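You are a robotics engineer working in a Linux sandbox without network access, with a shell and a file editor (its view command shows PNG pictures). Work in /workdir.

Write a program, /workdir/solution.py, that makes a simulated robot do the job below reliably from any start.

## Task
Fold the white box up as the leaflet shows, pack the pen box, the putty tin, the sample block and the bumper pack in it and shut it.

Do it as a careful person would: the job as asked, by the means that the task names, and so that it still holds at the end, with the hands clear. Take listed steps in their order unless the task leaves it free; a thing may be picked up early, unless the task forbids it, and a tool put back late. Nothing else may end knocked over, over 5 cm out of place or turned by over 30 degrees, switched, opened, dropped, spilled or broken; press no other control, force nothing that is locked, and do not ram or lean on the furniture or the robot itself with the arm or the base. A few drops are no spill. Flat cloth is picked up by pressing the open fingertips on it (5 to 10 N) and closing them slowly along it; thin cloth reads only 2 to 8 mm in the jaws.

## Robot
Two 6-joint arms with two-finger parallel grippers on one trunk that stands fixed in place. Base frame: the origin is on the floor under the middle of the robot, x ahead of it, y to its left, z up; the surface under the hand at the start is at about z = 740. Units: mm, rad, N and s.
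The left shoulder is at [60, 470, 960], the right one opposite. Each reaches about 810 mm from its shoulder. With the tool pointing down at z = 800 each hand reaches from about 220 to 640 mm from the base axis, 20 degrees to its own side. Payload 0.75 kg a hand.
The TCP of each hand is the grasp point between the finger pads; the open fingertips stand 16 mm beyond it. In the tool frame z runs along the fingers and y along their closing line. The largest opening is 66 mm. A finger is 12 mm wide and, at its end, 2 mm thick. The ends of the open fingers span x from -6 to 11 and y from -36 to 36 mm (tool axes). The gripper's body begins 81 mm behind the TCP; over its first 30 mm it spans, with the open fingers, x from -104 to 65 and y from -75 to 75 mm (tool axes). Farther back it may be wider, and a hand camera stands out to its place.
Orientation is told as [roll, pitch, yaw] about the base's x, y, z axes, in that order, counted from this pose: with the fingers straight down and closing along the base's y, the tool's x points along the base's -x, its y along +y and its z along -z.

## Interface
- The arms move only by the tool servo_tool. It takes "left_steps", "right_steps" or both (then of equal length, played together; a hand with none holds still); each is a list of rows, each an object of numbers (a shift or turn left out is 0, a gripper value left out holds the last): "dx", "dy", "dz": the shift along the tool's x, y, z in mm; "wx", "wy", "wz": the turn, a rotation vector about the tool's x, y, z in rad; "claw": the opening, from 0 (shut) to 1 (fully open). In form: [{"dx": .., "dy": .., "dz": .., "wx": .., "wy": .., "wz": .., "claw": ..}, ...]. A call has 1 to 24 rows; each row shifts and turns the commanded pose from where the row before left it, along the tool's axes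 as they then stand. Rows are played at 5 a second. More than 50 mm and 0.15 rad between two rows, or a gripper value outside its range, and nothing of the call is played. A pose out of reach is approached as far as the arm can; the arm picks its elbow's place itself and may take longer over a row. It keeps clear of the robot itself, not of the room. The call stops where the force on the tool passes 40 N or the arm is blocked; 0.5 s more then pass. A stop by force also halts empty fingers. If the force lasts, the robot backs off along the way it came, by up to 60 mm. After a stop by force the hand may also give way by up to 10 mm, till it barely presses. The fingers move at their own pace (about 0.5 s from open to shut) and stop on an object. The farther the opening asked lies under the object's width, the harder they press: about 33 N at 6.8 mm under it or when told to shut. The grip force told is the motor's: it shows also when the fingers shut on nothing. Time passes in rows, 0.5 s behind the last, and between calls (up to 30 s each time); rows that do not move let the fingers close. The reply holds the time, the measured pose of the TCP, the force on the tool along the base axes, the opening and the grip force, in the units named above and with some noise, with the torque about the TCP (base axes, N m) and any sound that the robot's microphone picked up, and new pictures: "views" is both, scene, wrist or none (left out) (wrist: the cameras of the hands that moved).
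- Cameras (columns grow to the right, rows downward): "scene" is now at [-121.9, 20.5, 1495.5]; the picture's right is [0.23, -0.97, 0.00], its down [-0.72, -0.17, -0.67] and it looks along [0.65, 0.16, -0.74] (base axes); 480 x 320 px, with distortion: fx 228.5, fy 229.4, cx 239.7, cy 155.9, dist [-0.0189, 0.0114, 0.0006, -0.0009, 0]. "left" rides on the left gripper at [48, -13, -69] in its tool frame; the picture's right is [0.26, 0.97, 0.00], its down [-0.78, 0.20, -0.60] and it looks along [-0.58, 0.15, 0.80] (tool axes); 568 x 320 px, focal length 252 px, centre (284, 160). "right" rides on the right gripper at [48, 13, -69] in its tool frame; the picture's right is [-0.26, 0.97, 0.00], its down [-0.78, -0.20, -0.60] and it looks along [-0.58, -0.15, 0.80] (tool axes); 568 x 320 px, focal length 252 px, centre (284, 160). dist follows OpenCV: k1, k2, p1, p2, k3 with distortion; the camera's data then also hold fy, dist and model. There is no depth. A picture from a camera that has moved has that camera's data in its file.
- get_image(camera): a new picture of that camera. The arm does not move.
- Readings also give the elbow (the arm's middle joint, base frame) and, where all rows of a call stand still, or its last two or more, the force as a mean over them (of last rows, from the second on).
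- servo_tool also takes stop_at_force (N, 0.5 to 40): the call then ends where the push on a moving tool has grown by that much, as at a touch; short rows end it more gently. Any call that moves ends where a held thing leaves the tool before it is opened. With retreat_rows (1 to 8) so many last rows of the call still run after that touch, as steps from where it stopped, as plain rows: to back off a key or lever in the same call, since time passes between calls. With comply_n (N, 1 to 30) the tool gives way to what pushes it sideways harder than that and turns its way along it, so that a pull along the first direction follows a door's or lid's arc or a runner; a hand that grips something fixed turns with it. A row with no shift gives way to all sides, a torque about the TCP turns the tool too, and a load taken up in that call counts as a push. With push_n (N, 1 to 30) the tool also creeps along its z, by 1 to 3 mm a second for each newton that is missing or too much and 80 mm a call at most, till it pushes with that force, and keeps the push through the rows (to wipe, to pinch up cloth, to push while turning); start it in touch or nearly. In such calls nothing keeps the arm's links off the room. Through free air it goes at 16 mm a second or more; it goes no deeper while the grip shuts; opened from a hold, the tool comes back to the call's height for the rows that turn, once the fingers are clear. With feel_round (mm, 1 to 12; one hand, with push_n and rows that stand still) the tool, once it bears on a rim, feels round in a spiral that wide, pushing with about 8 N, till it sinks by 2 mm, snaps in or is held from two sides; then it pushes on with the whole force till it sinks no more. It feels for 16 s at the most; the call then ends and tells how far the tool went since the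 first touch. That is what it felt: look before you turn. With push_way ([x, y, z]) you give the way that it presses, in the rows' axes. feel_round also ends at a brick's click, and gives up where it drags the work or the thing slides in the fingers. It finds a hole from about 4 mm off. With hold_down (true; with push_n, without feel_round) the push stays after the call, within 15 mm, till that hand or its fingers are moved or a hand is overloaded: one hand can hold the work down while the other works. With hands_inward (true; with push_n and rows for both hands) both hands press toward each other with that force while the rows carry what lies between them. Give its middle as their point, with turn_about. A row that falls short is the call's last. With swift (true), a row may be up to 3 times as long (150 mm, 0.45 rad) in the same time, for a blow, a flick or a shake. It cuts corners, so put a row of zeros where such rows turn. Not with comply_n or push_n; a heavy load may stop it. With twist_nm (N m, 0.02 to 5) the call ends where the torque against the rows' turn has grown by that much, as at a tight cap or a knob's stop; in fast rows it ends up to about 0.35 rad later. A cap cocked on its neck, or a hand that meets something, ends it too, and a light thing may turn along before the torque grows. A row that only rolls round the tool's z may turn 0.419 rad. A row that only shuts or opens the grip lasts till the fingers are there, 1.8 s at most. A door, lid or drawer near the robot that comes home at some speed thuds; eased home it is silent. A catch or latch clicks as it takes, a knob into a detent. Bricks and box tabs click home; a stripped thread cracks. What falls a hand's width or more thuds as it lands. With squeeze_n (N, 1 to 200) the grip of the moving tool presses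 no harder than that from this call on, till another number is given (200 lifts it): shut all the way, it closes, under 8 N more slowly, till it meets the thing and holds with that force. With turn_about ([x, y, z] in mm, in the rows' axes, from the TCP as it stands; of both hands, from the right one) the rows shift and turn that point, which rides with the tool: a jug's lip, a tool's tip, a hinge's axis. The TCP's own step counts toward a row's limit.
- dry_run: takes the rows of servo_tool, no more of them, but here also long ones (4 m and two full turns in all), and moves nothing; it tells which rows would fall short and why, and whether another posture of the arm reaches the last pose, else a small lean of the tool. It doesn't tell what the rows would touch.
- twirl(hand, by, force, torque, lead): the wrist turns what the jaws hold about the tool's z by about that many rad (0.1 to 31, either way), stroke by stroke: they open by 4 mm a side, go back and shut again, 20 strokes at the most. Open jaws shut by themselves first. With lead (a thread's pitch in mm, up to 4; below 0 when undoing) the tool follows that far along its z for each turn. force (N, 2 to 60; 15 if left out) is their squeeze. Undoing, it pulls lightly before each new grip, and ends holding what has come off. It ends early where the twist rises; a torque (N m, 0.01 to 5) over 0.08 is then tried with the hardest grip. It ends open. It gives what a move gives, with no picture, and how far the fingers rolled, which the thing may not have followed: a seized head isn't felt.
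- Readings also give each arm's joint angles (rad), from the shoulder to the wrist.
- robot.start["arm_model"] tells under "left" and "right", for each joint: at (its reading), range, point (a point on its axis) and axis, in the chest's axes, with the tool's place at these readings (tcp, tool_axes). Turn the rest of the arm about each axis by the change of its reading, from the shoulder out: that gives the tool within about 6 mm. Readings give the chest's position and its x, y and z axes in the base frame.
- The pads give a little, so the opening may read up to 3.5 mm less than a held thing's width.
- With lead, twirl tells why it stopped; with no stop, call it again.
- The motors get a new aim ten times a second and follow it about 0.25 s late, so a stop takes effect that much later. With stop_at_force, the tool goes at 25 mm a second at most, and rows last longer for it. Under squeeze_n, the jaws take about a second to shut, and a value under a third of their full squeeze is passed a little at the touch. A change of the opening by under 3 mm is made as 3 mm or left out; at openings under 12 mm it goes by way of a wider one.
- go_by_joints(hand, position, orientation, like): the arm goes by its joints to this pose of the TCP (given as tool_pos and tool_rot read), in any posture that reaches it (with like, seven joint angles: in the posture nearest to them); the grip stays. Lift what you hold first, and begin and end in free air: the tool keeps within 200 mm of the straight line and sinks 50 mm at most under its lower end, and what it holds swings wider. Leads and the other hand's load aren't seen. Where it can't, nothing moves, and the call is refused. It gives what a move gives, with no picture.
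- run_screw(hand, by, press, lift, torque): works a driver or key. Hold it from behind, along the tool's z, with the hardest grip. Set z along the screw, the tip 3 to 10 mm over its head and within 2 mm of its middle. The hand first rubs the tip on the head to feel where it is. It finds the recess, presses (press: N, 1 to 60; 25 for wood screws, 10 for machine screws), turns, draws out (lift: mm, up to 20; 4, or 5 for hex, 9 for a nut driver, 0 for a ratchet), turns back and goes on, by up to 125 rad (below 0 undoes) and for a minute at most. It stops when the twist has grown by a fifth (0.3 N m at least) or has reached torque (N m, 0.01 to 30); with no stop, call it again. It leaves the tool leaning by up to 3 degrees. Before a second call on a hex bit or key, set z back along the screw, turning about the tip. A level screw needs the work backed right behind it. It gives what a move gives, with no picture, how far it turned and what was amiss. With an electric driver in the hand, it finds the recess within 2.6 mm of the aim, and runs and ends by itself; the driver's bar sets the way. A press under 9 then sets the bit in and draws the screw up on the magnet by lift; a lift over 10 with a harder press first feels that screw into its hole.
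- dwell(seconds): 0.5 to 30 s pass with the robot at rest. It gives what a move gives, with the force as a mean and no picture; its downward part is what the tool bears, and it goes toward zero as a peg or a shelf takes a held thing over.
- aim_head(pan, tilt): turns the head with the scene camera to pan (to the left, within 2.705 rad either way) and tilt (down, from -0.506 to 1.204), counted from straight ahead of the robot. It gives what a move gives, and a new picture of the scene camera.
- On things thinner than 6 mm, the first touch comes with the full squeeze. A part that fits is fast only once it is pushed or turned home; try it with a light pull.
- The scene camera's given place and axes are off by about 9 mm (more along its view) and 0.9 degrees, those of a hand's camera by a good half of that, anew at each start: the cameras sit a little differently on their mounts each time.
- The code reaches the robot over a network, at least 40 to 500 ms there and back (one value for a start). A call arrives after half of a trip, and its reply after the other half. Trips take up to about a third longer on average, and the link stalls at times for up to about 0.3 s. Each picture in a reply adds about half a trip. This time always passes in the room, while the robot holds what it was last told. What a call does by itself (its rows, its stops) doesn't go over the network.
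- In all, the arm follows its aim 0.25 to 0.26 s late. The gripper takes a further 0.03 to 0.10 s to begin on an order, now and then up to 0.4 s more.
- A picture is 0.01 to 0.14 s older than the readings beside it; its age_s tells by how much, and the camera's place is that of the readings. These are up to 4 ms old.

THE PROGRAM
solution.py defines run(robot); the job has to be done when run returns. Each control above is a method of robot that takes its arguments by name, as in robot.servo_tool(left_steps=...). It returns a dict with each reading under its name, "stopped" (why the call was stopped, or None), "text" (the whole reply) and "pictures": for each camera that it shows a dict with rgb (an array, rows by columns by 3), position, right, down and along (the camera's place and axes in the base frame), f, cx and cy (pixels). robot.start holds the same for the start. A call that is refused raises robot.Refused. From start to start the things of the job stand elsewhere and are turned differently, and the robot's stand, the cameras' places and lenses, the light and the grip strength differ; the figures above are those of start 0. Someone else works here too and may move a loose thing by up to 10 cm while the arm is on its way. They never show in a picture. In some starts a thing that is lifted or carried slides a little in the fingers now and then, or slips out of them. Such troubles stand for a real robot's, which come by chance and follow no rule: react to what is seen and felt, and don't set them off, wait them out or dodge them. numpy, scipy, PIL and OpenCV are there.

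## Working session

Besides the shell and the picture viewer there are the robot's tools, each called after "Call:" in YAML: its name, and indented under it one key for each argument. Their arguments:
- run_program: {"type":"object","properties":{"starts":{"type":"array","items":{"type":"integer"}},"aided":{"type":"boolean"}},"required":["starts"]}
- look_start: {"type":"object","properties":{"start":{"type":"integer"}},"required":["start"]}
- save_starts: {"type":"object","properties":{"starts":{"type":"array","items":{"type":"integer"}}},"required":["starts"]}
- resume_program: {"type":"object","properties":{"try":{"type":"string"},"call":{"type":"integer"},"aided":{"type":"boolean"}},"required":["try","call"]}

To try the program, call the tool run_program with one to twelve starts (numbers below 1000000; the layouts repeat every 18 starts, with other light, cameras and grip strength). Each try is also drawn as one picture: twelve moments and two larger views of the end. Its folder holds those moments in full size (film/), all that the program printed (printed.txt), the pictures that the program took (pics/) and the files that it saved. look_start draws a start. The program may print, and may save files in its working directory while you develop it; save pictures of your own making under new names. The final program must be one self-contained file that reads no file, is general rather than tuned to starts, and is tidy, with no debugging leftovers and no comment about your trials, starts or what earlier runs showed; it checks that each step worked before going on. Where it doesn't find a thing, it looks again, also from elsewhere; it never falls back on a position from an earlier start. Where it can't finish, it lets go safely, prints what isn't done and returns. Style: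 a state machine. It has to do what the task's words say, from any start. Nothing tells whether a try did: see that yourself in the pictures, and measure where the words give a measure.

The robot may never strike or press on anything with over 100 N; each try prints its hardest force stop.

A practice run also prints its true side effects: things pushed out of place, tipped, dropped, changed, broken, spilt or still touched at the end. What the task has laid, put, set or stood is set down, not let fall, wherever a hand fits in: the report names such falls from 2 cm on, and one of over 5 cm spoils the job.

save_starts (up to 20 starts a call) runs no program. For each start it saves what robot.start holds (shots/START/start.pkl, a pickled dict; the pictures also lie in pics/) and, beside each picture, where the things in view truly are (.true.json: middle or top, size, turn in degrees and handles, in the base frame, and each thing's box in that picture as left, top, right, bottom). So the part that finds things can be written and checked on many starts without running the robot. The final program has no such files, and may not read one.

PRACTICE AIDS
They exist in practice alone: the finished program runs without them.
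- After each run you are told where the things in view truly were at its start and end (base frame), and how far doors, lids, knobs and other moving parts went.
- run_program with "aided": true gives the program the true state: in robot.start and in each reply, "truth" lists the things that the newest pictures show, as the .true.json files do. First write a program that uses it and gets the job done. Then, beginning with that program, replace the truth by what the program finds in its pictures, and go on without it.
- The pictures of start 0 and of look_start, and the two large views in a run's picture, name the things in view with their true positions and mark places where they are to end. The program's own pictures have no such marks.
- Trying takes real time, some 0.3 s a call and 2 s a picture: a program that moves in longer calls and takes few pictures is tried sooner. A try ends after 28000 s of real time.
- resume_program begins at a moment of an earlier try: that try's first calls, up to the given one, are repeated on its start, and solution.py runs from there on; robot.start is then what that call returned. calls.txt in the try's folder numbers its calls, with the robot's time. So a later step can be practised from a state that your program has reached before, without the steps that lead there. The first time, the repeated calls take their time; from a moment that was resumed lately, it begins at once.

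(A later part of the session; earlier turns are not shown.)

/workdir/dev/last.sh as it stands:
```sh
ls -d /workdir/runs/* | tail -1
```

Call:
run_program:
  starts: [7]
  aided: true

```text
start 7: the program ran to its end; ended at 156 s after 88 calls; force stops 0; side effects: kit box is still touched; picture: runs/010_start7/film.png
truly, at the start (base frame, mm): white box middle [451.0, 83.0, 741.0], turned 4.0 degrees; pen box middle [373.0, 570.0, 750.0], turned -3.0 degrees; white box inside top [451.0, 85.0, 743.0], turned 4.0 degrees; putty tin middle [581.0, 472.0, 750.0], turned 105.0 degrees; sample block middle [383.0, -263.0, 749.0], turned 127.0 degrees; bumper pack middle [561.0, -231.0, 750.0], turned -160.0 degrees; white box left front ear middle [344.0, -47.0, 741.0], turned to -0.0 degrees (shut 90.0, open 0.0); white box left lid wing middle [329.0, 316.0, 741.0], turned to 0.0 degrees (shut 90.0, open 0.0); white box lid middle [435.0, 320.0, 741.0], turned to 0.0 degrees (shut 90.0, open 0.0); white box left back ear middle [327.0, 195.0, 741.0], turned to 0.0 degrees (shut 90.0, open 0.0); white box left side middle [335.0, 75.0, 741.0], turned to 0.0 degrees (shut 90.0, open 0.0); white box back wall middle [443.0, 204.0, 741.0], turned to -0.0 degrees (shut 90.0, open 0.0); white box lid flap middle [428.0, 431.0, 741.0], turned to 0.0 degrees (shut 90.0, open 0.0); white box wall top middle [461.0, -66.0, 741.0], turned to -0.0 degrees (shut 90.0, open 0.0); white box front wall middle [459.0, -38.0, 741.0], turned to -0.0 degrees (shut 90.0, open 0.0); white box inner wall middle [463.0, -93.0, 741.0], turned to 0.0 degrees (shut 90.0, open 0.0)
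truly, at the end (base frame, mm): white box middle [456.0, 78.0, 741.0], turned 4.0 degrees; pen box middle [373.0, 570.0, 750.0], turned -3.0 degrees; white box inside top [456.0, 80.0, 743.0], turned 4.0 degrees; putty tin middle [581.0, 472.0, 750.0], turned 105.0 degrees; sample block middle [383.0, -263.0, 749.0], turned 127.0 degrees; bumper pack middle [561.0, -231.0, 750.0], turned -160.0 degrees; white box back wall middle [448.0, 199.0, 741.0], turned to 0.0 degrees (shut 90.0, open 0.0); white box left side middle [340.0, 71.0, 742.0], turned to 0.1 degrees (shut 90.0, open 0.0); white box left front ear middle [348.0, -52.0, 742.0], turned to 0.0 degrees (shut 90.0, open 0.0); white box right back ear middle [564.0, 207.0, 742.0], turned to 0.0 degrees (shut 90.0, open 0.0); white box left back ear middle [332.0, 191.0, 742.0], turned to 0.0 degrees (shut 90.0, open 0.0); white box front wall middle [464.0, -43.0, 742.0], turned to -0.0 degrees (shut 90.0, open 0.0); white box right side middle [572.0, 86.0, 742.0], turned to 0.0 degrees (shut 90.0, open 0.0); white box wall top middle [466.0, -70.0, 742.0], turned to 0.0 degrees (shut 90.0, open 0.0); white box inner wall middle [468.0, -98.0, 742.0], turned to -0.0 degrees (shut 90.0, open 0.0); white box lid middle [440.0, 315.0, 742.0], turned to -0.0 degrees (shut 90.0, open 0.0)
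truly, parts that move: white box left front ear turns from 90 (shut) to 0 (open) degrees: -0 at the start, -0 to -0 on the way, 0 at the end; white box left lid wing turns from 90 (shut) to 0 (open) degrees: 0 at the start, 0 to 0 on the way, 0 at the end; white box lid turns from 90 (shut) to 0 (open) degrees: 0 at the start, 0 to 0 on the way, -0 at the end; white box left back ear turns from 90 (shut) to 0 (open) degrees: 0 at the start, 0 to 0 on the way, 0 at the end; white box left side turns from 90 (shut) to 0 (open) degrees: 0 at the start, 0 to 0.3 on the way, 0.1 at the end; white box back wall turns from 90 (shut) to 0 (open) degrees: -0 at the start, -0 to -0 on the way, 0 at the end; white box lid flap turns from 90 (shut) to 0 (open) degrees: 0 at the start, 0 to 0 on the way, 0 at the end; white box wall top turns from 90 (shut) to 0 (open) degrees: -0 at the start, -0 to -0 on the way, 0 at the end
```

```bash
cd /workdir; cat $(dev/last.sh)/log.txt; tail -1 $(dev/last.sh)/calls.txt
```

```text
calibrated 0.3571707213899469 [450.6  78.3   0.1]
47 dwell   [451 83 741 y4 t0] 
==== MARK cal call 47 t 113.0
48 L18 [-3 70 27] e[-2.8 -0.4 2.2] F[-4 3 0] o0   
49 L1 [ 1 70 24] e[ 1.2 0.4 -0.7] F[-2 3 1] o0   
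50 L1 [ 1 71 24] e[ 1.1 0.9 -0.7] F[ 2 -3 -1] o0   
51 L1 [ 0 71 23] e[-0.2 1.3 -2.4] F[ 4 -3 -2] o0   
52 L3 [ 0 72 6] e[-0.4 1.5 0.4] F[ 1 -1 1] o0   
53 L1 [-2 72 3] e[-1.8 1.5 -1.1] F[-1 2 2] o0   
54 L1 [-2 71 3] e[-1.7 1.4 0.9] F[-2 3 6] o0   
55 L1 [-2 71 3] e[-1.7 1.4 2.9] F[-2 3 8] o0   
56 L1 [-2 72 2] e[-2. 1.7 3.9] F[-5 6 11] o0   
57 L1 [-1 71 2] e[-1.4 1.1 6.4] F[-6 7 13] o0   [452 82 741 y4 t0] 
58 L1 [ 1 69 2] e[ 0.9 -1. 8.1] F[-4 5 15] o0   [454 80 741 y4 t0] 
59 L1 [ 1 69 2] e[ 1. -1.2 10.2] F[-4 5 14] o0   
61 R24 [-120 -58 38] e[-3. 2.2 1.4] F[-3 -4 1] o66   [455 80 741 y4 t0] 
62 R1 [-119 -58 37] e[-2.2 2.3 1.1] F[-2 -5 1] o66   
63 R1 [-115 -62 37] e[ 2.3 -1.7 0.5] F[0 0 2] o66   [455 79 741 y4 t0] 
64 R1 [-117 -60 36] e[ 0.3 -0.4 -0.6] F[1 0 1] o66   
65 R3 [-117 -61 17] e[ 0.2 -0.7 2. ] F[0 0 1] o66   
66 R1 [-118 -61 16] e[-1. -0.6 1.8] F[1 0 1] o66   
67 R1 [-118 -60 15] e[-0.8 -0.4 2.4] F[1 0 1] o66   
68 R1 [-118 -60 13] e[-0.6 -0.4 1.8] F[ 1 -1 1] o66   
69 R1 [-118 -61 10] e[-1.1 -1.3 0.6] F[-2 -4 3] o66   
72 R1 [-117 -60 11] e[-2.3 -0.1 1.8] F[-2 -4 2] o66   
73 R1 [-115 -60 11] e[-1.9 -0.2 1.5] F[-3 -5 0] o66   
74 R1 [-113 -61 10] e[-2.4 -0.9 1. ] F[-2 -4 1] o66   
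75 R1 [-111 -60 10] e[-1.6 -0.3 1.1] F[-4 -4 1] o66   
76 R1 [-109 -60 10] e[-2.2 -0.1 0.2] F[-2 -4 1] o66   
77 R1 [-107 -61 10] e[-1.7 -1.4 0.8] F[-4 -4 2] o66   
78 R1 [-106 -60 11] e[-3. 0.3 1.6] F[-3 -4 1] o66   [456 79 741 y4 t0] 
79 R1 [-105 -60 10] e[-3.9 -0.5 0.5] F[-3 -6 2] o66   
82 R1 [-105 -59 11] e[-4.2 0.5 -1.1] F[-1 0 -3] o66   
83 R1 [-105 -60 12] e[-4.9 0.1 -3.5] F[-2 0 -2] o66   
84 R1 [-100 -62 14] e[-0.8 -2.2 -4.3] F[ 0 -1 -2] o66   [456 78 741 y4 t0] 
85 R1 [-99 -61 18] e[-0.5 -1.1 -2.9] F[ 0 2 -2] o66   
86 R1 [-99 -62 19] e[-0.8 -1.9 -5.1] F[ 0 1 -4] o66   
88 155.7 s get_image
```

```bash
cd /workdir; ls; ls runs; wc -l src/* dev/*.py
```

```text
dev
pics
runs
shots
solution.py
src
start0
002_start7
003_start7
004_start7
005_start7
006_start7
007_start7
008_start7
009_start4
009_start7
009_start8
010_start7
  158 src/10_geometry.py
  137 src/20_rig.py
  106 src/30_box.py
  200 src/40_vision.py
  129 src/50_planning.py
   45 src/60_job.py
    9 dev/build.py
   17 dev/e.py
   52 dev/fit0.py
   73 dev/fit1.py
   39 dev/fit2.py
   32 dev/fit3.py
   50 dev/fit4.py
   69 dev/harness.py
   13 dev/kin_check.py
   49 dev/lib0.py
   37 dev/lib1.py
   68 dev/lib2.py
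    7 dev/load.py
   25 dev/plot.py
   20 dev/show.py
   15 dev/t1.py
   19 dev/t2.py
   22 dev/t3.py
   18 dev/t4.py
   21 dev/t5.py
 1430 total
```

```bash
cd /workdir; cat src/10_geometry.py src/20_rig.py src/30_box.py
```

```text
"""Fold the white box, pack the four things in it and shut it."""
import itertools

import cv2
import numpy as np
from scipy.spatial.transform import Rotation

# ---------------------------------------------------------------- geometry

TABLE = 740.0
UP = np.array([0.0, 0.0, 1.0])
DOWNWARD = np.diag([-1.0, 1.0, -1.0])
rad, deg, norm = np.radians, np.degrees, np.linalg.norm


class Trouble(Exception):
    """A step could not be done."""


def vec(*values):
    return np.array(values, float)


def unit(v):
    v = np.asarray(v, float)
    return v / (norm(v, axis=-1, keepdims=True) + 1e-12)


def wrap(angle):
    return (angle + np.pi) % (2 * np.pi) - np.pi


def rot_y(angle):
    c, s = np.cos(angle), np.sin(angle)
    return np.array([[c, 0, s], [0, 1, 0], [-s, 0, c]])


def rot_z(angle):
    c, s = np.cos(angle), np.sin(angle)
    return np.array([[c, -s, 0], [s, c, 0], [0, 0, 1]])


def turn(w):
    """The rotation matrix of a rotation vector."""
    angle = np.sqrt(w[0] ** 2 + w[1] ** 2 + w[2] ** 2) + 1e-12
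    k = np.array([[0, -w[2], w[1]], [w[2], 0, -w[0]], [-w[1], w[0], 0]]) / angle
    return np.eye(3) + np.sin(angle) * k + (1 - np.cos(angle)) * k @ k


def rotvec(matrix):
    return Rotation.from_matrix(matrix).as_rotvec()


def frame(z, y):
    """Axes with this z, and a y as near to the given one as it can be."""
    z = unit(z)
    y = unit(y - z * np.dot(y, z))
    return np.column_stack([np.cross(y, z), y, z])


class Pose:
    """A rigid motion: calling it moves points, @ chains two."""

    def __init__(self, p=(0, 0, 0), R=np.eye(3)):
        self.p, self.R = np.asarray(p, float), R

    def __call__(self, points):
        return np.asarray(points, float) @ self.R.T + self.p

    def __matmul__(self, other):
        return Pose(self.R @ other.p + self.p, self.R @ other.R)

    def back(self, points):
        return (np.asarray(points, float) - self.p) @ self.R

    def inverse(self):
        return Pose(-self.p @ self.R, self.R.T)

    def shifted(self, by):
        return Pose(self.p + by, self.R)

    def toward(self, other, part):
        return Pose(self.p + part * (other.p - self.p), self.R @ turn(part * rotvec(self.R.T @ other.R)))


def about(pivot, w):
    """The turn by the rotation vector w about a point."""
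    R = turn(w)
    return Pose(pivot - R @ pivot, R)


# ---------------------------------------------------------------- the arms' build

SIDE = {"left": 1.0, "right": -1.0}
SHOULDER = {hand: vec(60, 470 * side, 960) for hand, side in SIDE.items()}
UPPER_ARM, FOREARM, HAND = vec(59.5, 0, 300), 300.05, 199.75
JOINT_LOW = vec(-3.0, -1.78, 0.33, -3.0, -1.79, -2.97)
JOINT_HIGH = vec(3.0, 1.20, 3.05, 3.0, 2.15, 2.97)
JAW = 66.0


def links(hand, q):
    """The elbow, the wrist and the tool's pose at these joint angles."""
    s = -SIDE[hand]
    R = rot_z(s * q[0]) @ rot_y(q[1])
    elbow = SHOULDER[hand] + R @ UPPER_ARM
    R = R @ rot_y(q[2])
    wrist = elbow + R[:, 2] * FOREARM
    R = R @ rot_z(s * q[3]) @ rot_y(q[4]) @ rot_z(s * q[5])
    return elbow, wrist, Pose(wrist + R[:, 2] * HAND, R)


def forward(hand, q):
    return links(hand, q)[2]


def postures(hand, pose):
    """The joint angles, wrist bent down and wrist bent up, that give a pose; none if it is too far."""
    s = -SIDE[hand]
    wrist = pose.p - pose.R[:, 2] * HAND - SHOULDER[hand]
    upper, kink = norm(UPPER_ARM), np.arctan2(UPPER_ARM[0], UPPER_ARM[2])
    cosine = (wrist @ wrist - upper ** 2 - FOREARM ** 2) / (2 * upper * FOREARM)
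    if abs(cosine) > 1:
        return []
    bend, waist = np.arccos(cosine), np.arctan2(wrist[1], wrist[0])
    lean = (np.arctan2(np.hypot(wrist[0], wrist[1]), wrist[2]) - kink
            - np.arctan2(FOREARM * np.sin(bend), upper + FOREARM * cosine))
    M = (rot_z(waist) @ rot_y(lean + bend + kink)).T @ pose.R
    return [vec(s * waist, lean, bend + kink, s * np.arctan2(k * M[1, 2], k * M[0, 2]),
                k * np.arccos(np.clip(M[2, 2], -1, 1)), s * np.arctan2(k * M[2, 1], -k * M[2, 0])) for k in (1, -1)]


def nearest_posture(hand, pose, near):
    found = postures(hand, pose)
    return min(found, key=lambda q: abs(wrap(q - near)).sum()) if found else None


def in_range(q):
    return q is not None and bool((q > JOINT_LOW).all() and (q < JOINT_HIGH).all())


def gravity_load(q):
    """How hard the arm's weight bears on each joint, 1 being about the most."""
    slope = q[1] + q[2]
    hand = np.sin(slope) * np.cos(q[4]) + np.cos(slope) * np.sin(q[4]) * np.cos(q[3])
    return vec(0, 0.78 * np.sin(q[1] + 0.2) + 0.19 * np.sin(slope) + 0.03 * hand, 0.7 * np.sin(slope) + 0.3 * hand,
               -np.sin(slope) * np.sin(q[4]) * np.sin(q[3]),
               np.cos(slope) * np.sin(q[4]) + np.sin(slope) * np.cos(q[4]) * np.cos(q[3]), 0)


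def fingertip(opening=0.0, side=0.0):
    """The middle of a finger's end in the tool's frame."""
    return vec(3.8, side * opening / 2, 15.9)


def tip_at(point, R, tip=fingertip()):
    """The tool's pose that puts a point of the hand at a place."""
    return Pose(point - R @ tip, R)


# ---------------------------------------------------------------- moving the arms

JOINT_PLAY = vec(3.5, 10.5, 7.5, 2, 2, 6) / 1000
JOINT_DROOP = vec(0, 28, 12, 10, 9, 0) / 1000


class Arm:
    """One arm: where it is wanted, what it was told, and how its readings differ from the truth."""

    def __init__(self, rig, name):
        self.rig, self.name = rig, name
        self.errors = np.zeros(14)    # six joint offsets, two sags, the camera's shift and turn on its mount
        self.lead = np.zeros(6)       # which way each joint last went
        self.trim = np.zeros(6)
        self.claw = self.opening() / JAW
        self.told = self.read_pose()
        self.q = self.joints()

    def read_pose(self):
        reply = self.rig.reply
        R = Rotation.from_euler("xyz", reply[self.name + "_tool_rot"]).as_matrix() @ DOWNWARD
        return Pose(reply[self.name + "_tool_pos"], R)

    def read_joints(self):
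        return np.delete(self.rig.reply[self.name + "_joint angles"], 2)

    def opening(self):
        return self.rig.reply[self.name + "_opening"]

    def force(self):
        return np.array(self.rig.reply[self.name + "_ft_force"])

    def offsets(self, q, errors=None):
        errors = self.errors if errors is None else errors
        return errors[:6] + vec(0, errors[6], errors[7], 0, 0, 0) * gravity_load(q)

    def joints(self):
        q = self.read_joints()
        return q + self.offsets(q)

    def pose(self):
        """Where the tool is."""
        return forward(self.name, self.joints())

    def aim(self):
        """Where the tool is wanted."""
        return forward(self.name, self.q)

    def row_to(self, q):
        """The row that takes the arm to these true joint angles, with friction and droop made up for."""
        self.lead = np.clip(self.lead + (q - self.q) / 0.001, -1, 1)
        self.q = q
        told = forward(self.name, q - self.offsets(q) - JOINT_DROOP * gravity_load(q)
                       + JOINT_PLAY * self.lead + self.trim)
        step = self.told.inverse() @ told
        self.told = told
        return dict(zip(("dx", "dy", "dz", "wx", "wy", "wz"), map(float, [*step.p, *rotvec(step.R)])))

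    def through(self, poses, step=25.0, start=None):
        """Joint angles along straight lines through these poses, or None where that is out of reach."""
        q = self.q if start is None else start
        here, path = forward(self.name, q), []
        for pose in poses:
            count = int(max(norm(pose.p - here.p), 250 * norm(rotvec(here.R.T @ pose.R))) / step) + 1
            for i in range(1, count + 1):
                before, q = q, nearest_posture(self.name, here.toward(pose, i / count), q)
                if not in_range(q) or abs(q - before).max() > 0.7:
                    return None
                path.append(q)
            here = pose
        return path

    def swing(self, goal, start=None):
        """Joint angles on the direct way to a posture."""
        start = self.q if start is None else start
        marks = [forward(self.name, q) for q in np.linspace(start, goal, 9)]
        longest = max(max(norm(a.p - b.p) / 32, norm(rotvec(a.R.T @ b.R)) / 0.11) for a, b in zip(marks, marks[1:]))
        return list(np.linspace(start, goal, int(max(8 * longest, abs(goal - start).max() / 0.2)) + 2)[1:])


class Rig:
    """The robot with its two arms and its newest readings."""

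    def __init__(self, robot):
        self.robot, self.reply = robot, robot.start
        self.arms = {name: Arm(self, name) for name in SIDE}

    def call(self, control, **arguments):
        reply = getattr(self.robot, control)(**arguments)
        if "time" in reply:
            self.reply = reply
        return reply

    def anchor(self, arm, pose):
        """Go to an absolute pose in free air, so that the commanded pose is known exactly."""
        self.call("go_by_joints", hand=arm.name, position=pose.p.tolist(),
                  orientation=Rotation.from_matrix(pose.R @ DOWNWARD).as_euler("xyz").tolist(),
                  like=list(self.reply[arm.name + "_joint angles"]))
        arm.told, arm.q, arm.lead = pose, arm.joints(), np.zeros(6)

    def play(self, paths, claws=None):
        """Play joint paths of one arm or both; claws holds an opening, or one for each row."""
        count = max(len(path) for path in paths.values())
        for first in range(0, count, 24):
            steps = {}
            for arm, path in paths.items():
                claw = np.atleast_1d((claws or {}).get(arm, []))
                rows = steps[arm.name + "_steps"] = []
                for i in range(first, min(first + 24, count)):
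                    rows.append(arm.row_to(path[min(i, len(path) - 1)]))
                    if len(claw):
                        arm.claw = rows[-1]["claw"] = float(claw[min(i, len(claw) - 1)])
            self.call("servo_tool", **steps)

    def move(self, arm, *poses, step=25.0, claw=None):
        path = arm.through(poses, step)
        if path is None:
            raise Trouble(f"the {arm.name} hand can't reach")
        self.play({arm: path}, None if claw is None else {arm: claw})

    def shift(self, arm, by, **how):
        self.move(arm, arm.aim().shifted(by), **how)

    def settle(self, *arms, within=1.2):
        """In free air, trim the commands till the tools are where they are wanted."""
        for _ in range(3):
            off = [arm for arm in arms if norm(arm.pose().p - arm.aim().p) > within]
            if not off:
                return
            for arm in off:
                miss = arm.q - arm.joints()
                miss[abs(miss) < 0.0012] = 0
                arm.trim += 0.9 * miss
                arm.lead = np.clip(arm.lead + miss / 0.0015, -1, 1)
            self.play({arm: [arm.q] for arm in off})


# ---------------------------------------------------------------- the box

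CARD = 741.2


def mirrored(half):
    return half + [(-x, y) for x, y in half[::-1]]


def box_panels():
    """Each panel's parent, crease point, crease axis and outline on the flat blank (y toward the lid)."""
    panels = {
        "base": (None, (0, 0), (1, 0), mirrored([(91.5, -96.5), (91.5, 96.5)])),
        "front": ("base", (0, -96.5), (-1, 0), mirrored([(93.8, -145.6), (93.8, -96.5)])),
        "rim": ("front", (0, -145.6), (-1, 0), mirrored([(89.3, -152.3), (89.3, -145.6)])),
        "inner": ("rim", (0, -152.3), (-1, 0), mirrored([(86.8, -197.6), (89.3, -152.3)])),
        "back": ("base", (0, 96.5), (1, 0), mirrored([(90.7, 96.5), (90.7, 145.8)])),
        "lid": ("back", (0, 145.8), (1, 0), mirrored([(87.3, 145.8), (87.3, 328.4)])),
        "flap": ("lid", (0, 328.4), (1, 0), mirrored([(82.2, 328.4), (71, 369)])),
    }
    for s, mark in ((1, "+"), (-1, "-")):
        def sided(points):
            return [(s * x, y) for x, y in points[::s]]
        panels["side" + mark] = ("base", (s * 91.5, 0), (0, -s),
                                 sided([(91.5, -93), (141, -93), (141, 93), (91.5, 93)]))
        panels["front ear" + mark] = ("side" + mark, (s * 117, -93), (-1, 0),
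                                      sided([(95.3, -93), (95.3, -151.5), (129, -151.5), (139, -132), (139, -93)]))
        panels["back ear" + mark] = ("side" + mark, (s * 117, 93), (1, 0),
                                     sided([(93.5, 93), (139, 93), (138.5, 128.3), (127.8, 148.4), (93.5, 148.4)]))
        panels["wing" + mark] = ("lid", (s * 87.5, 237), (0, -s),
                                 sided([(87.5, 150.8), (97, 154), (107, 163), (117, 177), (126.6, 196.4),
                                        (126.5, 305.7), (87.5, 321)]))
    return {name: (parent, vec(*pivot, 0), vec(*axis, 0), np.array([(x, y, 0.0) for x, y in outline]))
            for name, (parent, pivot, axis, outline) in panels.items()}


PANELS = box_panels()
CREASES = [name for name in PANELS if name != "base"]


class Box:
    """Where the box lies on the table, and each crease's angle in degrees."""

    def __init__(self, x, y, yaw, angles=None):
        self.place = vec(x, y, yaw)
        self.angles = dict.fromkeys(CREASES, 0.0)
        self.angles.update(angles or {})

    def pose(self):
        return Pose((*self.place[:2], CARD), rot_z(self.place[2]))

    def folded(self, angles):
        return Box(*self.place, {**self.angles, **angles})

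    def frames(self):
        """For each panel, the motion that takes the flat blank's points to where they are."""
        frames = {"base": self.pose()}
        for name in CREASES:
            parent, pivot, axis, _ = PANELS[name]
            frames[name] = frames[parent] @ about(pivot, axis * rad(self.angles[name]))
        return frames


def inside_by(outline, points):
    """How far points lie within a convex outline that runs anticlockwise; negative outside."""
    along = unit(np.roll(outline, -1, 0) - outline)[:, :2]
    inward = along[:, ::-1] * (-1, 1)
    return (points[..., :2] @ inward.T - (outline[:, :2] * inward).sum(1)).min(-1)


def cut_edges():
    """Points along the blank's cut edges: panel, place, direction, and the free width beside each."""
    runs = []
    for name, (_, _, _, outline) in PANELS.items():
        runs += [(name, a, b, None) for a, b in zip(outline, np.roll(outline, -1, 0))]
    for x in (-69, 32.5):
        runs += [("base", vec(x, -86, 0), vec(x + 36.5, -86, 0), 4.5),
                 ("base", vec(x + 36.5, -90.5, 0), vec(x, -90.5, 0), 4.5)]
    found = []
    for name, a, b, gap in runs:
        along = unit(b - a)
        count = max(1, round(norm(b - a) / 5))
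        for i in range(count):
            point = a + (b - a) * (i + 0.5) / count
            if point[1] < -197 and 34 < abs(point[0]) < 68:
                point[1] = -200.4
            beside = point + np.outer(np.arange(0.7, 30), np.cross(along, UP))
            covered = np.any([inside_by(panel[3], beside) > -0.2 for panel in PANELS.values()], 0)
            free = gap or (float(covered.argmax()) if covered.any() else 99.0)
            if free > 0:
                found.append((name, point, along, free))
    return [np.array(column) for column in zip(*found)]


EDGE_PANEL, EDGE_POINT, EDGE_ALONG, EDGE_FREE = cut_edges()
EDGES_OF = {name: np.flatnonzero(EDGE_PANEL == name) for name in PANELS}


def placed(frames, flat=EDGE_POINT):
    """Where points that belong to the cut edges are."""
    points = np.empty_like(flat)
    for name, rows in EDGES_OF.items():
        points[rows] = frames[name](flat[rows])
    return points
```

```bash
cd /workdir; cat src/40_vision.py src/50_planning.py src/60_job.py
```

```text
# ---------------------------------------------------------------- seeing

ARM_ERRORS = vec(.012, .012, .012, .035, .02, .05, .005, .008, 5, 4, 5, .007, .007, .007)
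HEAD_ERRORS = vec(6, 6, 9, .012, .012, .012)


def camera_mount(hand):
    s = -SIDE[hand]
    return Pose((47.9, 12.8 * s, -69), frame(vec(-0.5767, -0.1527 * s, 0.8025), vec(-0.7759, -0.2052 * s, -0.5966)))


def nudge(errors):
    return Pose(errors[:3], turn(errors[3:]))


class View:
    """A picture with its camera; arm is None for the scene camera."""

    def __init__(self, picture, arm, head_errors):
        self.arm, self.rgb = arm, np.asarray(picture["rgb"], np.uint8)
        self.focal = vec(picture["f"], picture.get("fy", picture["f"]))
        self.centre = vec(picture["cx"], picture["cy"]) - 0.5
        self.dist = picture.get("dist")
        self.given = Pose(picture["position"], frame(np.array(picture["along"]), np.array(picture["down"])))
        if arm:
            self.q, self.opening = arm.read_joints(), max(arm.opening(), 0.0)
        self.camera = self.true_camera(arm.errors if arm else head_errors)
        smooth = cv2.GaussianBlur(self.rgb.astype(np.float32), (0, 0), 0.8 if arm else 0.5)
        self.blue, self.value = np.ascontiguousarray(smooth[..., 2]), smooth.max(2)
        self.paleness = smooth[..., 2] / (smooth[..., 0] + 1)
        self.bright = np.percentile(self.value, 95)
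        size = 5 if arm else 2
        dark = cv2.morphologyEx(np.uint8(self.value < (0.33 if arm else 0.5) * self.bright), cv2.MORPH_OPEN,
                                np.ones((size + 1, size + 1)))
        self.hidden = cv2.dilate(dark, np.ones((2 * size + 1, 2 * size + 1)))

    def true_mount(self, errors):
        return camera_mount(self.arm.name) @ nudge(errors[8:])

    def true_camera(self, errors):
        if not self.arm:
            return self.given @ nudge(errors)
        return forward(self.arm.name, self.q + self.arm.offsets(self.q, errors)) @ self.true_mount(errors)

    def project(self, points, camera=None):
        local = (camera or self.camera).back(points)
        xy = local[..., :2] / np.maximum(local[..., 2:], 1.0)
        if self.dist is not None:
            k1, k2, p1, p2 = self.dist[:4]
            r2 = np.minimum((xy ** 2).sum(-1, keepdims=True), 4.0)
            xy = (xy * (1 + k1 * r2 + k2 * r2 ** 2) + 2 * xy.prod(-1, keepdims=True) * (p1, p2)
                  + (r2 + 2 * xy ** 2) * (p2, p1))
        return xy * self.focal + self.centre


def sample(image, pixels, outside=0):
    pixels = np.clip(pixels, -1e4, 1e4).astype(np.float32)
    flat = pixels.ndim == 2
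    pixels = pixels[None] if flat else pixels
    found = cv2.remap(image, pixels[..., 0], pixels[..., 1], cv2.INTER_LINEAR, borderValue=outside)
    return found[0] if flat else found


def find_steps(image, hidden, pixels, normals, reach, least):
    """Along each normal, where the picture darkens most: whether there is such a step, and its pixel."""
    offsets = np.arange(-reach - 2, reach + 3)
    lines = pixels[:, None] + normals[:, None] * offsets[:, None]
    profile = sample(image, lines)
    blind = sample(hidden, lines, 255) > 0
    blind = blind[:, :-2] | blind[:, 2:]
    fall = profile[:, :-2] - profile[:, 2:]
    k = np.argmax((fall * ~blind * (1 - 0.3 * (offsets[1:-1] / reach) ** 2))[:, 1:-1], 1) + 1
    rows = np.arange(len(k))
    a, b, c = fall[rows, k - 1], fall[rows, k], fall[rows, k + 1]
    shift = offsets[k + 1] + np.clip(0.5 * (a - c) / (a - 2 * b + c - 1e-6), -1, 1)
    found = (b > least) & (b >= a) & (b >= c) & ~blind[rows, k] & ~blind[:, reach + 1]
    return found, pixels + normals * shift[:, None]


def solve(blocks, x, prior, spread, scale, rounds=3):
    """Robust Gauss-Newton. Each block is (indices of the unknowns that it depends on, function of x)."""
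    x = x.copy()
    for _ in range(rounds):
        H, g = np.diag(spread ** -2.0), (x - prior) / spread ** 2
        for indices, misses in blocks:
            r = misses(x)
            if not len(r):
                continue
            J = np.empty((len(r), len(indices)))
            for column, i in enumerate(indices):
                moved = x.copy()
                moved[i] += spread[i] * 1e-3
                J[:, column] = (misses(moved) - r) / (spread[i] * 1e-3)
            weight = 0.15 / (scale ** 2 + r ** 2)
            H[np.ix_(indices, indices)] += J.T @ (J * weight[:, None])
            g[indices] += J.T @ (r * weight)
        x -= np.linalg.solve(H, g)
    return x, np.sqrt(np.diag(np.linalg.inv(H)))


def table_map(view, height, cell):
    """The picture laid out on a level plane, with each cell's place."""
    x, y = np.meshgrid(np.arange(0, 900, cell), np.arange(-750, 750, cell), indexing="ij")
    places = np.dstack([x, y, np.full(x.shape, height)]).astype(float)
    return sample(view.rgb, view.project(places)).astype(np.float32), places


def find_blank(view):
    """The flat blank in a picture of the scene, or None."""
    cell = 5
    colour, places = table_map(view, CARD, cell)
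    paleness = colour[..., 2] / (colour[..., 0] + 1)
    middle = (abs(places[..., 0] - 450) < 220) & (abs(places[..., 1]) < 420)
    white_level = np.percentile(colour[middle, 2], 95)
    lit = colour[..., 0] > 0.6 * white_level
    split = cv2.threshold(np.uint8(np.clip(paleness[middle & lit] * 200, 0, 255)), 0, 1, cv2.THRESH_OTSU)[0] / 200
    white = np.float32((paleness > split) & (colour[..., 2] > 0.78 * white_level))
    wood = np.float32(lit & (paleness <= split))
    half, best = 70, (0.0, None)
    pad = lambda image: np.pad(image, half)
    for yaw in rad(np.arange(-180, 180, 3)):
        shape = np.zeros((2 * half + 1, 2 * half + 1), np.float32)
        for _, _, _, outline in PANELS.values():
            corners = ((outline - (0, 85, 0)) @ rot_z(yaw).T)[:, 1::-1] / cell + half
            cv2.fillConvexPoly(shape, np.int32(corners * 16), 1.0, shift=4)
        border = cv2.dilate(shape, np.ones((7, 7))) - shape
        score = (cv2.matchTemplate(pad(white - 2 * wood), shape, cv2.TM_CCORR)
                 - 2 * cv2.matchTemplate(pad(white), border, cv2.TM_CCORR)) / shape.sum()
        at = np.unravel_index(score.argmax(), score.shape)
        if score[at] > best[0]:
            best = (score[at], Box(*(places[at] - rot_z(yaw) @ (0, 85, 0))[:2], yaw))
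    return best[1] if best[0] > 0.35 else None


def edge_pixels(view, frames, camera=None):
    """The cut edges in a picture: pixels, outward normals, and how many pixels a millimetre of card covers."""
    pixels = view.project(placed(frames), camera)
    normals = unit(view.project(placed(frames, EDGE_POINT + EDGE_ALONG), camera) - pixels)[:, ::-1] * (1, -1)
    outward = view.project(placed(frames, EDGE_POINT + np.cross(EDGE_ALONG, UP)), camera) - pixels
    gain = (outward * normals).sum(1)
    return pixels, normals * np.sign(gain)[:, None], abs(gain)


def finger_edges(hand, opening):
    """Points on the fingers' outline as the hand's camera sees it, and the outline's direction there."""
    corners = np.array([(17.25, 18.22, -25), (8.85, 0.66, 15.9), (8.85, -0.11, 15.9), (-1.31, -0.11, 15.9),
                        (-15.5, 3.7, -25)]) + (0, opening / 2, 0)
    points, along = [], []
    for s in (1, -1):
        for a, b, count in [(0, 1, 14), (2, 3, 6), (3, 4, 14)][:3 if opening > 40 else 1]:
            a, b = corners[a] * (1, s, 1), corners[b] * (1, s, 1)
            points += list(np.linspace(a, b, count + 2)[1:-1])
            along += [s * unit(b - a)] * count
    return np.array(points), np.array(along)


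def calibrate(views, arms, box):
    """Fit the arms' and the cameras' errors and the flat blank's place to pictures of the blank and the fingers.

    Returns the scene camera's errors and the median miss in pixels."""
    spread = np.concatenate([(30, 30, 0.1), HEAD_ERRORS] + [ARM_ERRORS] * len(arms))
    prior = np.concatenate([box.place, np.zeros(len(spread) - 3)])
    share = {None: np.arange(3, 9), **{arm: 9 + 14 * i + np.arange(14) for i, arm in enumerate(arms)}}

    def blank_block(view, x, reach):
        own = share[view.arm]
        camera, frames = view.true_camera(x[own]), Box(*x[:3]).frames()
        pixels, normals, gain = edge_pixels(view, frames, camera)
        found, seen = find_steps(view.blue, view.hidden, pixels, normals, reach, 0.08 * view.bright)
        found &= (gain * EDGE_FREE > 4) & (camera.back(placed(frames))[:, 2] > 20)
        flat, normals, seen = EDGE_POINT[found] + 0.8 * UP, normals[found], seen[found]
        return np.r_[0:3, own], lambda x: (
            (view.project(Box(*x[:3]).pose()(flat), view.true_camera(x[own])) - seen) * normals).sum(1)

    def finger_block(view, x, reach):
        own = share[view.arm]
        points, along = finger_edges(view.arm.name, view.opening)
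        pixels = view.project(points, view.true_mount(x[own]))
        normals = unit(view.project(points + along, view.true_mount(x[own])) - pixels)[:, ::-1] * (1, -1)
        shade = np.minimum(view.value, (0.45 if reach > 4 else 1.0) * view.bright).astype(np.float32)
        found, seen = find_steps(shade, np.zeros_like(view.hidden), pixels, normals, reach, 0.08 * view.bright)
        points, normals, seen = points[found], normals[found], seen[found]
        return own[8:], lambda x: 0.5 * ((view.project(points, view.true_mount(x[own])) - seen) * normals).sum(1)

    x = prior.copy()
    for reach in (6, 4, 3):
        x, _ = solve([blank_block(view, x, reach) for view in views if not view.arm], x, prior, spread, reach / 4)
    for reach in (40, 32, 24, 16, 10, 6, 4):
        blanks = [blank_block(view, x, reach if view.arm else 3) for view in views]
        fingers = [finger_block(view, x, reach) for view in views if view.arm]
        x, _ = solve(blanks + fingers, x, prior, spread, reach / 6)
    box.place = x[:3]
    for arm in arms:
        arm.errors = x[share[arm]]
        arm.q = arm.joints()
    worst = max(np.median(abs(np.concatenate([misses(x) for view, (_, misses) in zip(views, blanks)
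                                              if view.arm is arm] + [[99.0]]))) for arm in arms)
    return x[3:9], worst


# ---------------------------------------------------------------- keeping clear

HAND_BALLS = np.array([(0, y, -93, 21) for y in (-58, -30, 0, 30, 58)] + [
    (0, 0, -130, 34), (0, 0, -170, 34), (0, 0, -200, 40), (-83, 0, -114, 31), (-48, 0, -120, 20), (52, 0, -74, 20)],
    float)
FINGER_BALLS = np.array([(3.8, 1, 11, 4), (3, 4, 2, 6.5), (2, 7, -10, 11), (1, 11, -28, 16), (0, 12, -55, 20)])
DECK_FRONT, DECK_TOP = 165.0, 840.0


def arm_balls(hand, q, opening):
    """Balls that cover an arm, fingers first: their middles and radii."""
    elbow, wrist, tool = links(hand, q)
    finger = FINGER_BALLS + (0, opening / 2, 0, 0)
    balls = np.vstack([finger, finger * (1, -1, 1, 1), HAND_BALLS])
    return np.vstack([tool(balls[:, :3]), np.linspace(wrist, elbow, 7)[1:]]), np.r_[balls[:, 3], [38.0] * 6]


class Obstacles:
    """What an arm must keep off: table, deck, leaflet, the other arm and the box."""

    def __init__(self, arm, other, box, leaflet):
        self.arm, self.leaflet = arm, leaflet
        self.other = arm_balls(other.name, other.q, other.claw * JAW)
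        self.frames = box.frames() if box else {}

    def gaps(self, q, opening=None):
        """Each ball's distance from the table, from the box, and from all the rest."""
        middles, radii = arm_balls(self.arm.name, q, self.arm.claw * JAW if opening is None else opening)
        rest = (norm(middles[:, None] - self.other[0], axis=2) - self.other[1]).min(1)
        rest = np.minimum(rest, np.maximum(middles[:, 0] - DECK_FRONT, middles[:, 2] - DECK_TOP))
        if self.leaflet:
            local = self.leaflet.back(middles)
            beside = np.maximum(abs(local[:, 1]) - 200, local[:, 2] - 280)
            rest = np.minimum(rest, np.maximum(0.2 * local[:, 2] - local[:, 0], beside))
        box = np.full(len(radii), 1e3)
        for name, placing in self.frames.items():
            local = placing.back(middles)
            box = np.minimum(box, np.hypot(local[:, 2], np.minimum(inside_by(PANELS[name][3], local), 0)))
        return middles[:, 2] - TABLE - radii, box - radii, rest - radii

    def room(self, q):
        table, box, rest = self.gaps(q)
        return min(table.min() - 20, box.min(), rest.min())

    def route(self, goal, start=None):
        """A clear joint path to a posture: direct if it can be, else by way of one or two others."""
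        arm = self.arm
        start = arm.q if start is None else start
        ends = [(forward(arm.name, q).p, self.room(q)) for q in (start, goal)]

        def leg(a, b):
            path = arm.swing(b, a)
            for q in np.linspace(a, b, 2 * len(path) + 1)[1:]:
                place = forward(arm.name, q).p
                if self.room(q) < min([18.0] + [room - 1 + 0.15 * norm(place - p) for p, room in ends]):
                    return None
            return path

        direct = leg(start, goal)
        if direct:
            return direct
        chance = np.random.default_rng(0)
        outs, ins = [], []
        for attempt in range(300):
            scatter = min(1.0, attempt / 60)
            part = (0, 1, 0.5)[attempt % 3] if attempt < 18 else chance.uniform()
            via = (start + part * (goal - start) + scatter * chance.normal(size=6) * (0.3, 0.2, 0.3, 0.4, 0.3, 0.4)
                   - vec(0, 0.08 + 0.07 * (attempt // 3 % 6), 0, 0, 0, 0))
            if not in_range(via):
                continue
            out, into = leg(start, via), leg(via, goal)
            if out and into:
                return out + into
            for other, rest in (ins if out else outs if into else [])[-4:]:
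                link = leg(via, other) if out else leg(other, via)
                if link:
                    return out + link + rest if out else rest + link + into
            if out or into:
                (outs if out else ins).append((via, out or into))
        raise Trouble(f"no clear way for the {arm.name} arm")


def leaning(hand, point, out, sideways=0.0, roll=0.0):
    """Tool axes at a point: fingers down, leaning away from the shoulder and sideways."""
    away = point - SHOULDER[hand]
    return rot_z(np.arctan2(away[1], away[0])) @ turn(vec(sideways, -out, 0)) @ DOWNWARD @ rot_z(roll)


def survey_postures(arm, box, obstacles):
    """Postures from which the hand's camera sees the flat blank so that its pictures tell the arm's errors."""
    chance = np.random.default_rng(1)
    points, along = box.pose()(EDGE_POINT[EDGE_FREE > 9]), EDGE_ALONG[EDGE_FREE > 9] @ box.pose().R.T
    mount, known, chosen = camera_mount(arm.name), np.eye(14), []

    def camera(q, errors):
        return forward(arm.name, q + arm.offsets(q, errors)) @ mount @ nudge(errors[8:])

    def information(q):
        eye = camera(q, np.zeros(14))
        local = eye.back(points)
        u, v = (local[:, :2] / np.maximum(local[:, 2:], 1)).T
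        seen = (abs(u) < 1.0) & (abs(v) < 0.55) & ((v < -0.25) | (abs(u) < 0.25))
        if seen.sum() < 50:
            return np.zeros((14, 14))
        normals = unit(np.cross(local[seen], along[seen] @ eye.R))
        J = np.hstack([normals, np.cross(local[seen], normals)]) * 250 / norm(local[seen], axis=1)[:, None]
        steps = [eye.inverse() @ camera(q, errors) for errors in np.diag(ARM_ERRORS)]
        K = np.array([np.r_[step.p, step.R[2, 1], step.R[0, 2], step.R[1, 0]] for step in steps]).T
        doubt = np.linalg.inv(0.3 * J.T @ J + 1e-6 * np.eye(6)) + np.diag([0.3] * 3 + [4e-6] * 3)
        return K.T @ np.linalg.solve(doubt, K)

    for roll in (0, 0.9, 1.7, 2.4, 0.4, -0.9, -1.7, -2.4):
        candidates = []
        for _ in range(1500):
            place = box.pose()(chance.uniform((-170, -260, 65), (140, 380, 170)))
            R = leaning(arm.name, place, chance.uniform(-0.3, 0.8), chance.uniform(-0.6, 0.6),
                        roll + chance.uniform(-0.3, 0.3))
            q = (postures(arm.name, Pose(place, R)) or [None])[0]
            if in_range(q) and q[4] > 0.35 and abs(q[3]) < 1.3 and q[2] > 0.5 and obstacles.room(q) > 30:
                candidates.append((q, information(q)))
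                if len(candidates) == 50:
                    break
        if candidates:
            q, gained = max(candidates, key=lambda c: np.linalg.slogdet(known + c[1])[1])
            known = known + gained
            chosen.append(q)
    return chosen


# ---------------------------------------------------------------- the job

class Job:
    def __init__(self, robot):
        self.rig = Rig(robot)
        self.left, self.right = self.rig.arms["left"], self.rig.arms["right"]
        self.head_errors = np.zeros(6)
        self.box = self.leaflet = None

    def other(self, arm):
        return self.right if arm is self.left else self.left

    def obstacles(self, arm):
        return Obstacles(arm, self.other(arm), self.box, self.leaflet)

    def view(self, arm=None):
        name = arm.name if arm else "scene"
        return View(self.rig.call("get_image", camera=name)["pictures"][name], arm, self.head_errors)

    def travel(self, arm, q, claw=None):
        self.rig.play({arm: self.obstacles(arm).route(q) + [q]}, None if claw is None else {arm: claw})

    def rest_pose(self, arm):
        return Pose((300, 480 * SIDE[arm.name], 1000), DOWNWARD)

    def rest(self, arm):
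        self.travel(arm, postures(arm.name, self.rest_pose(arm))[0])

    def survey(self):
        rig = self.rig
        for arm in rig.arms.values():
            rig.anchor(arm, self.rest_pose(arm))
        rig.call("aim_head", pan=0.0, tilt=0.85)
        views = [self.view()]
        self.box = find_blank(views[0])
        self.leaflet = Pose((self.box.place[0] + 220, self.box.place[1], TABLE))
        for arm in rig.arms.values():
            for q in survey_postures(arm, self.box, self.obstacles(arm)):
                self.travel(arm, q)
                views.append(self.view(arm))
            self.rest(arm)
        self.head_errors, miss = calibrate(views, list(rig.arms.values()), self.box)
        note("calibrated", miss, self.box.place)
```

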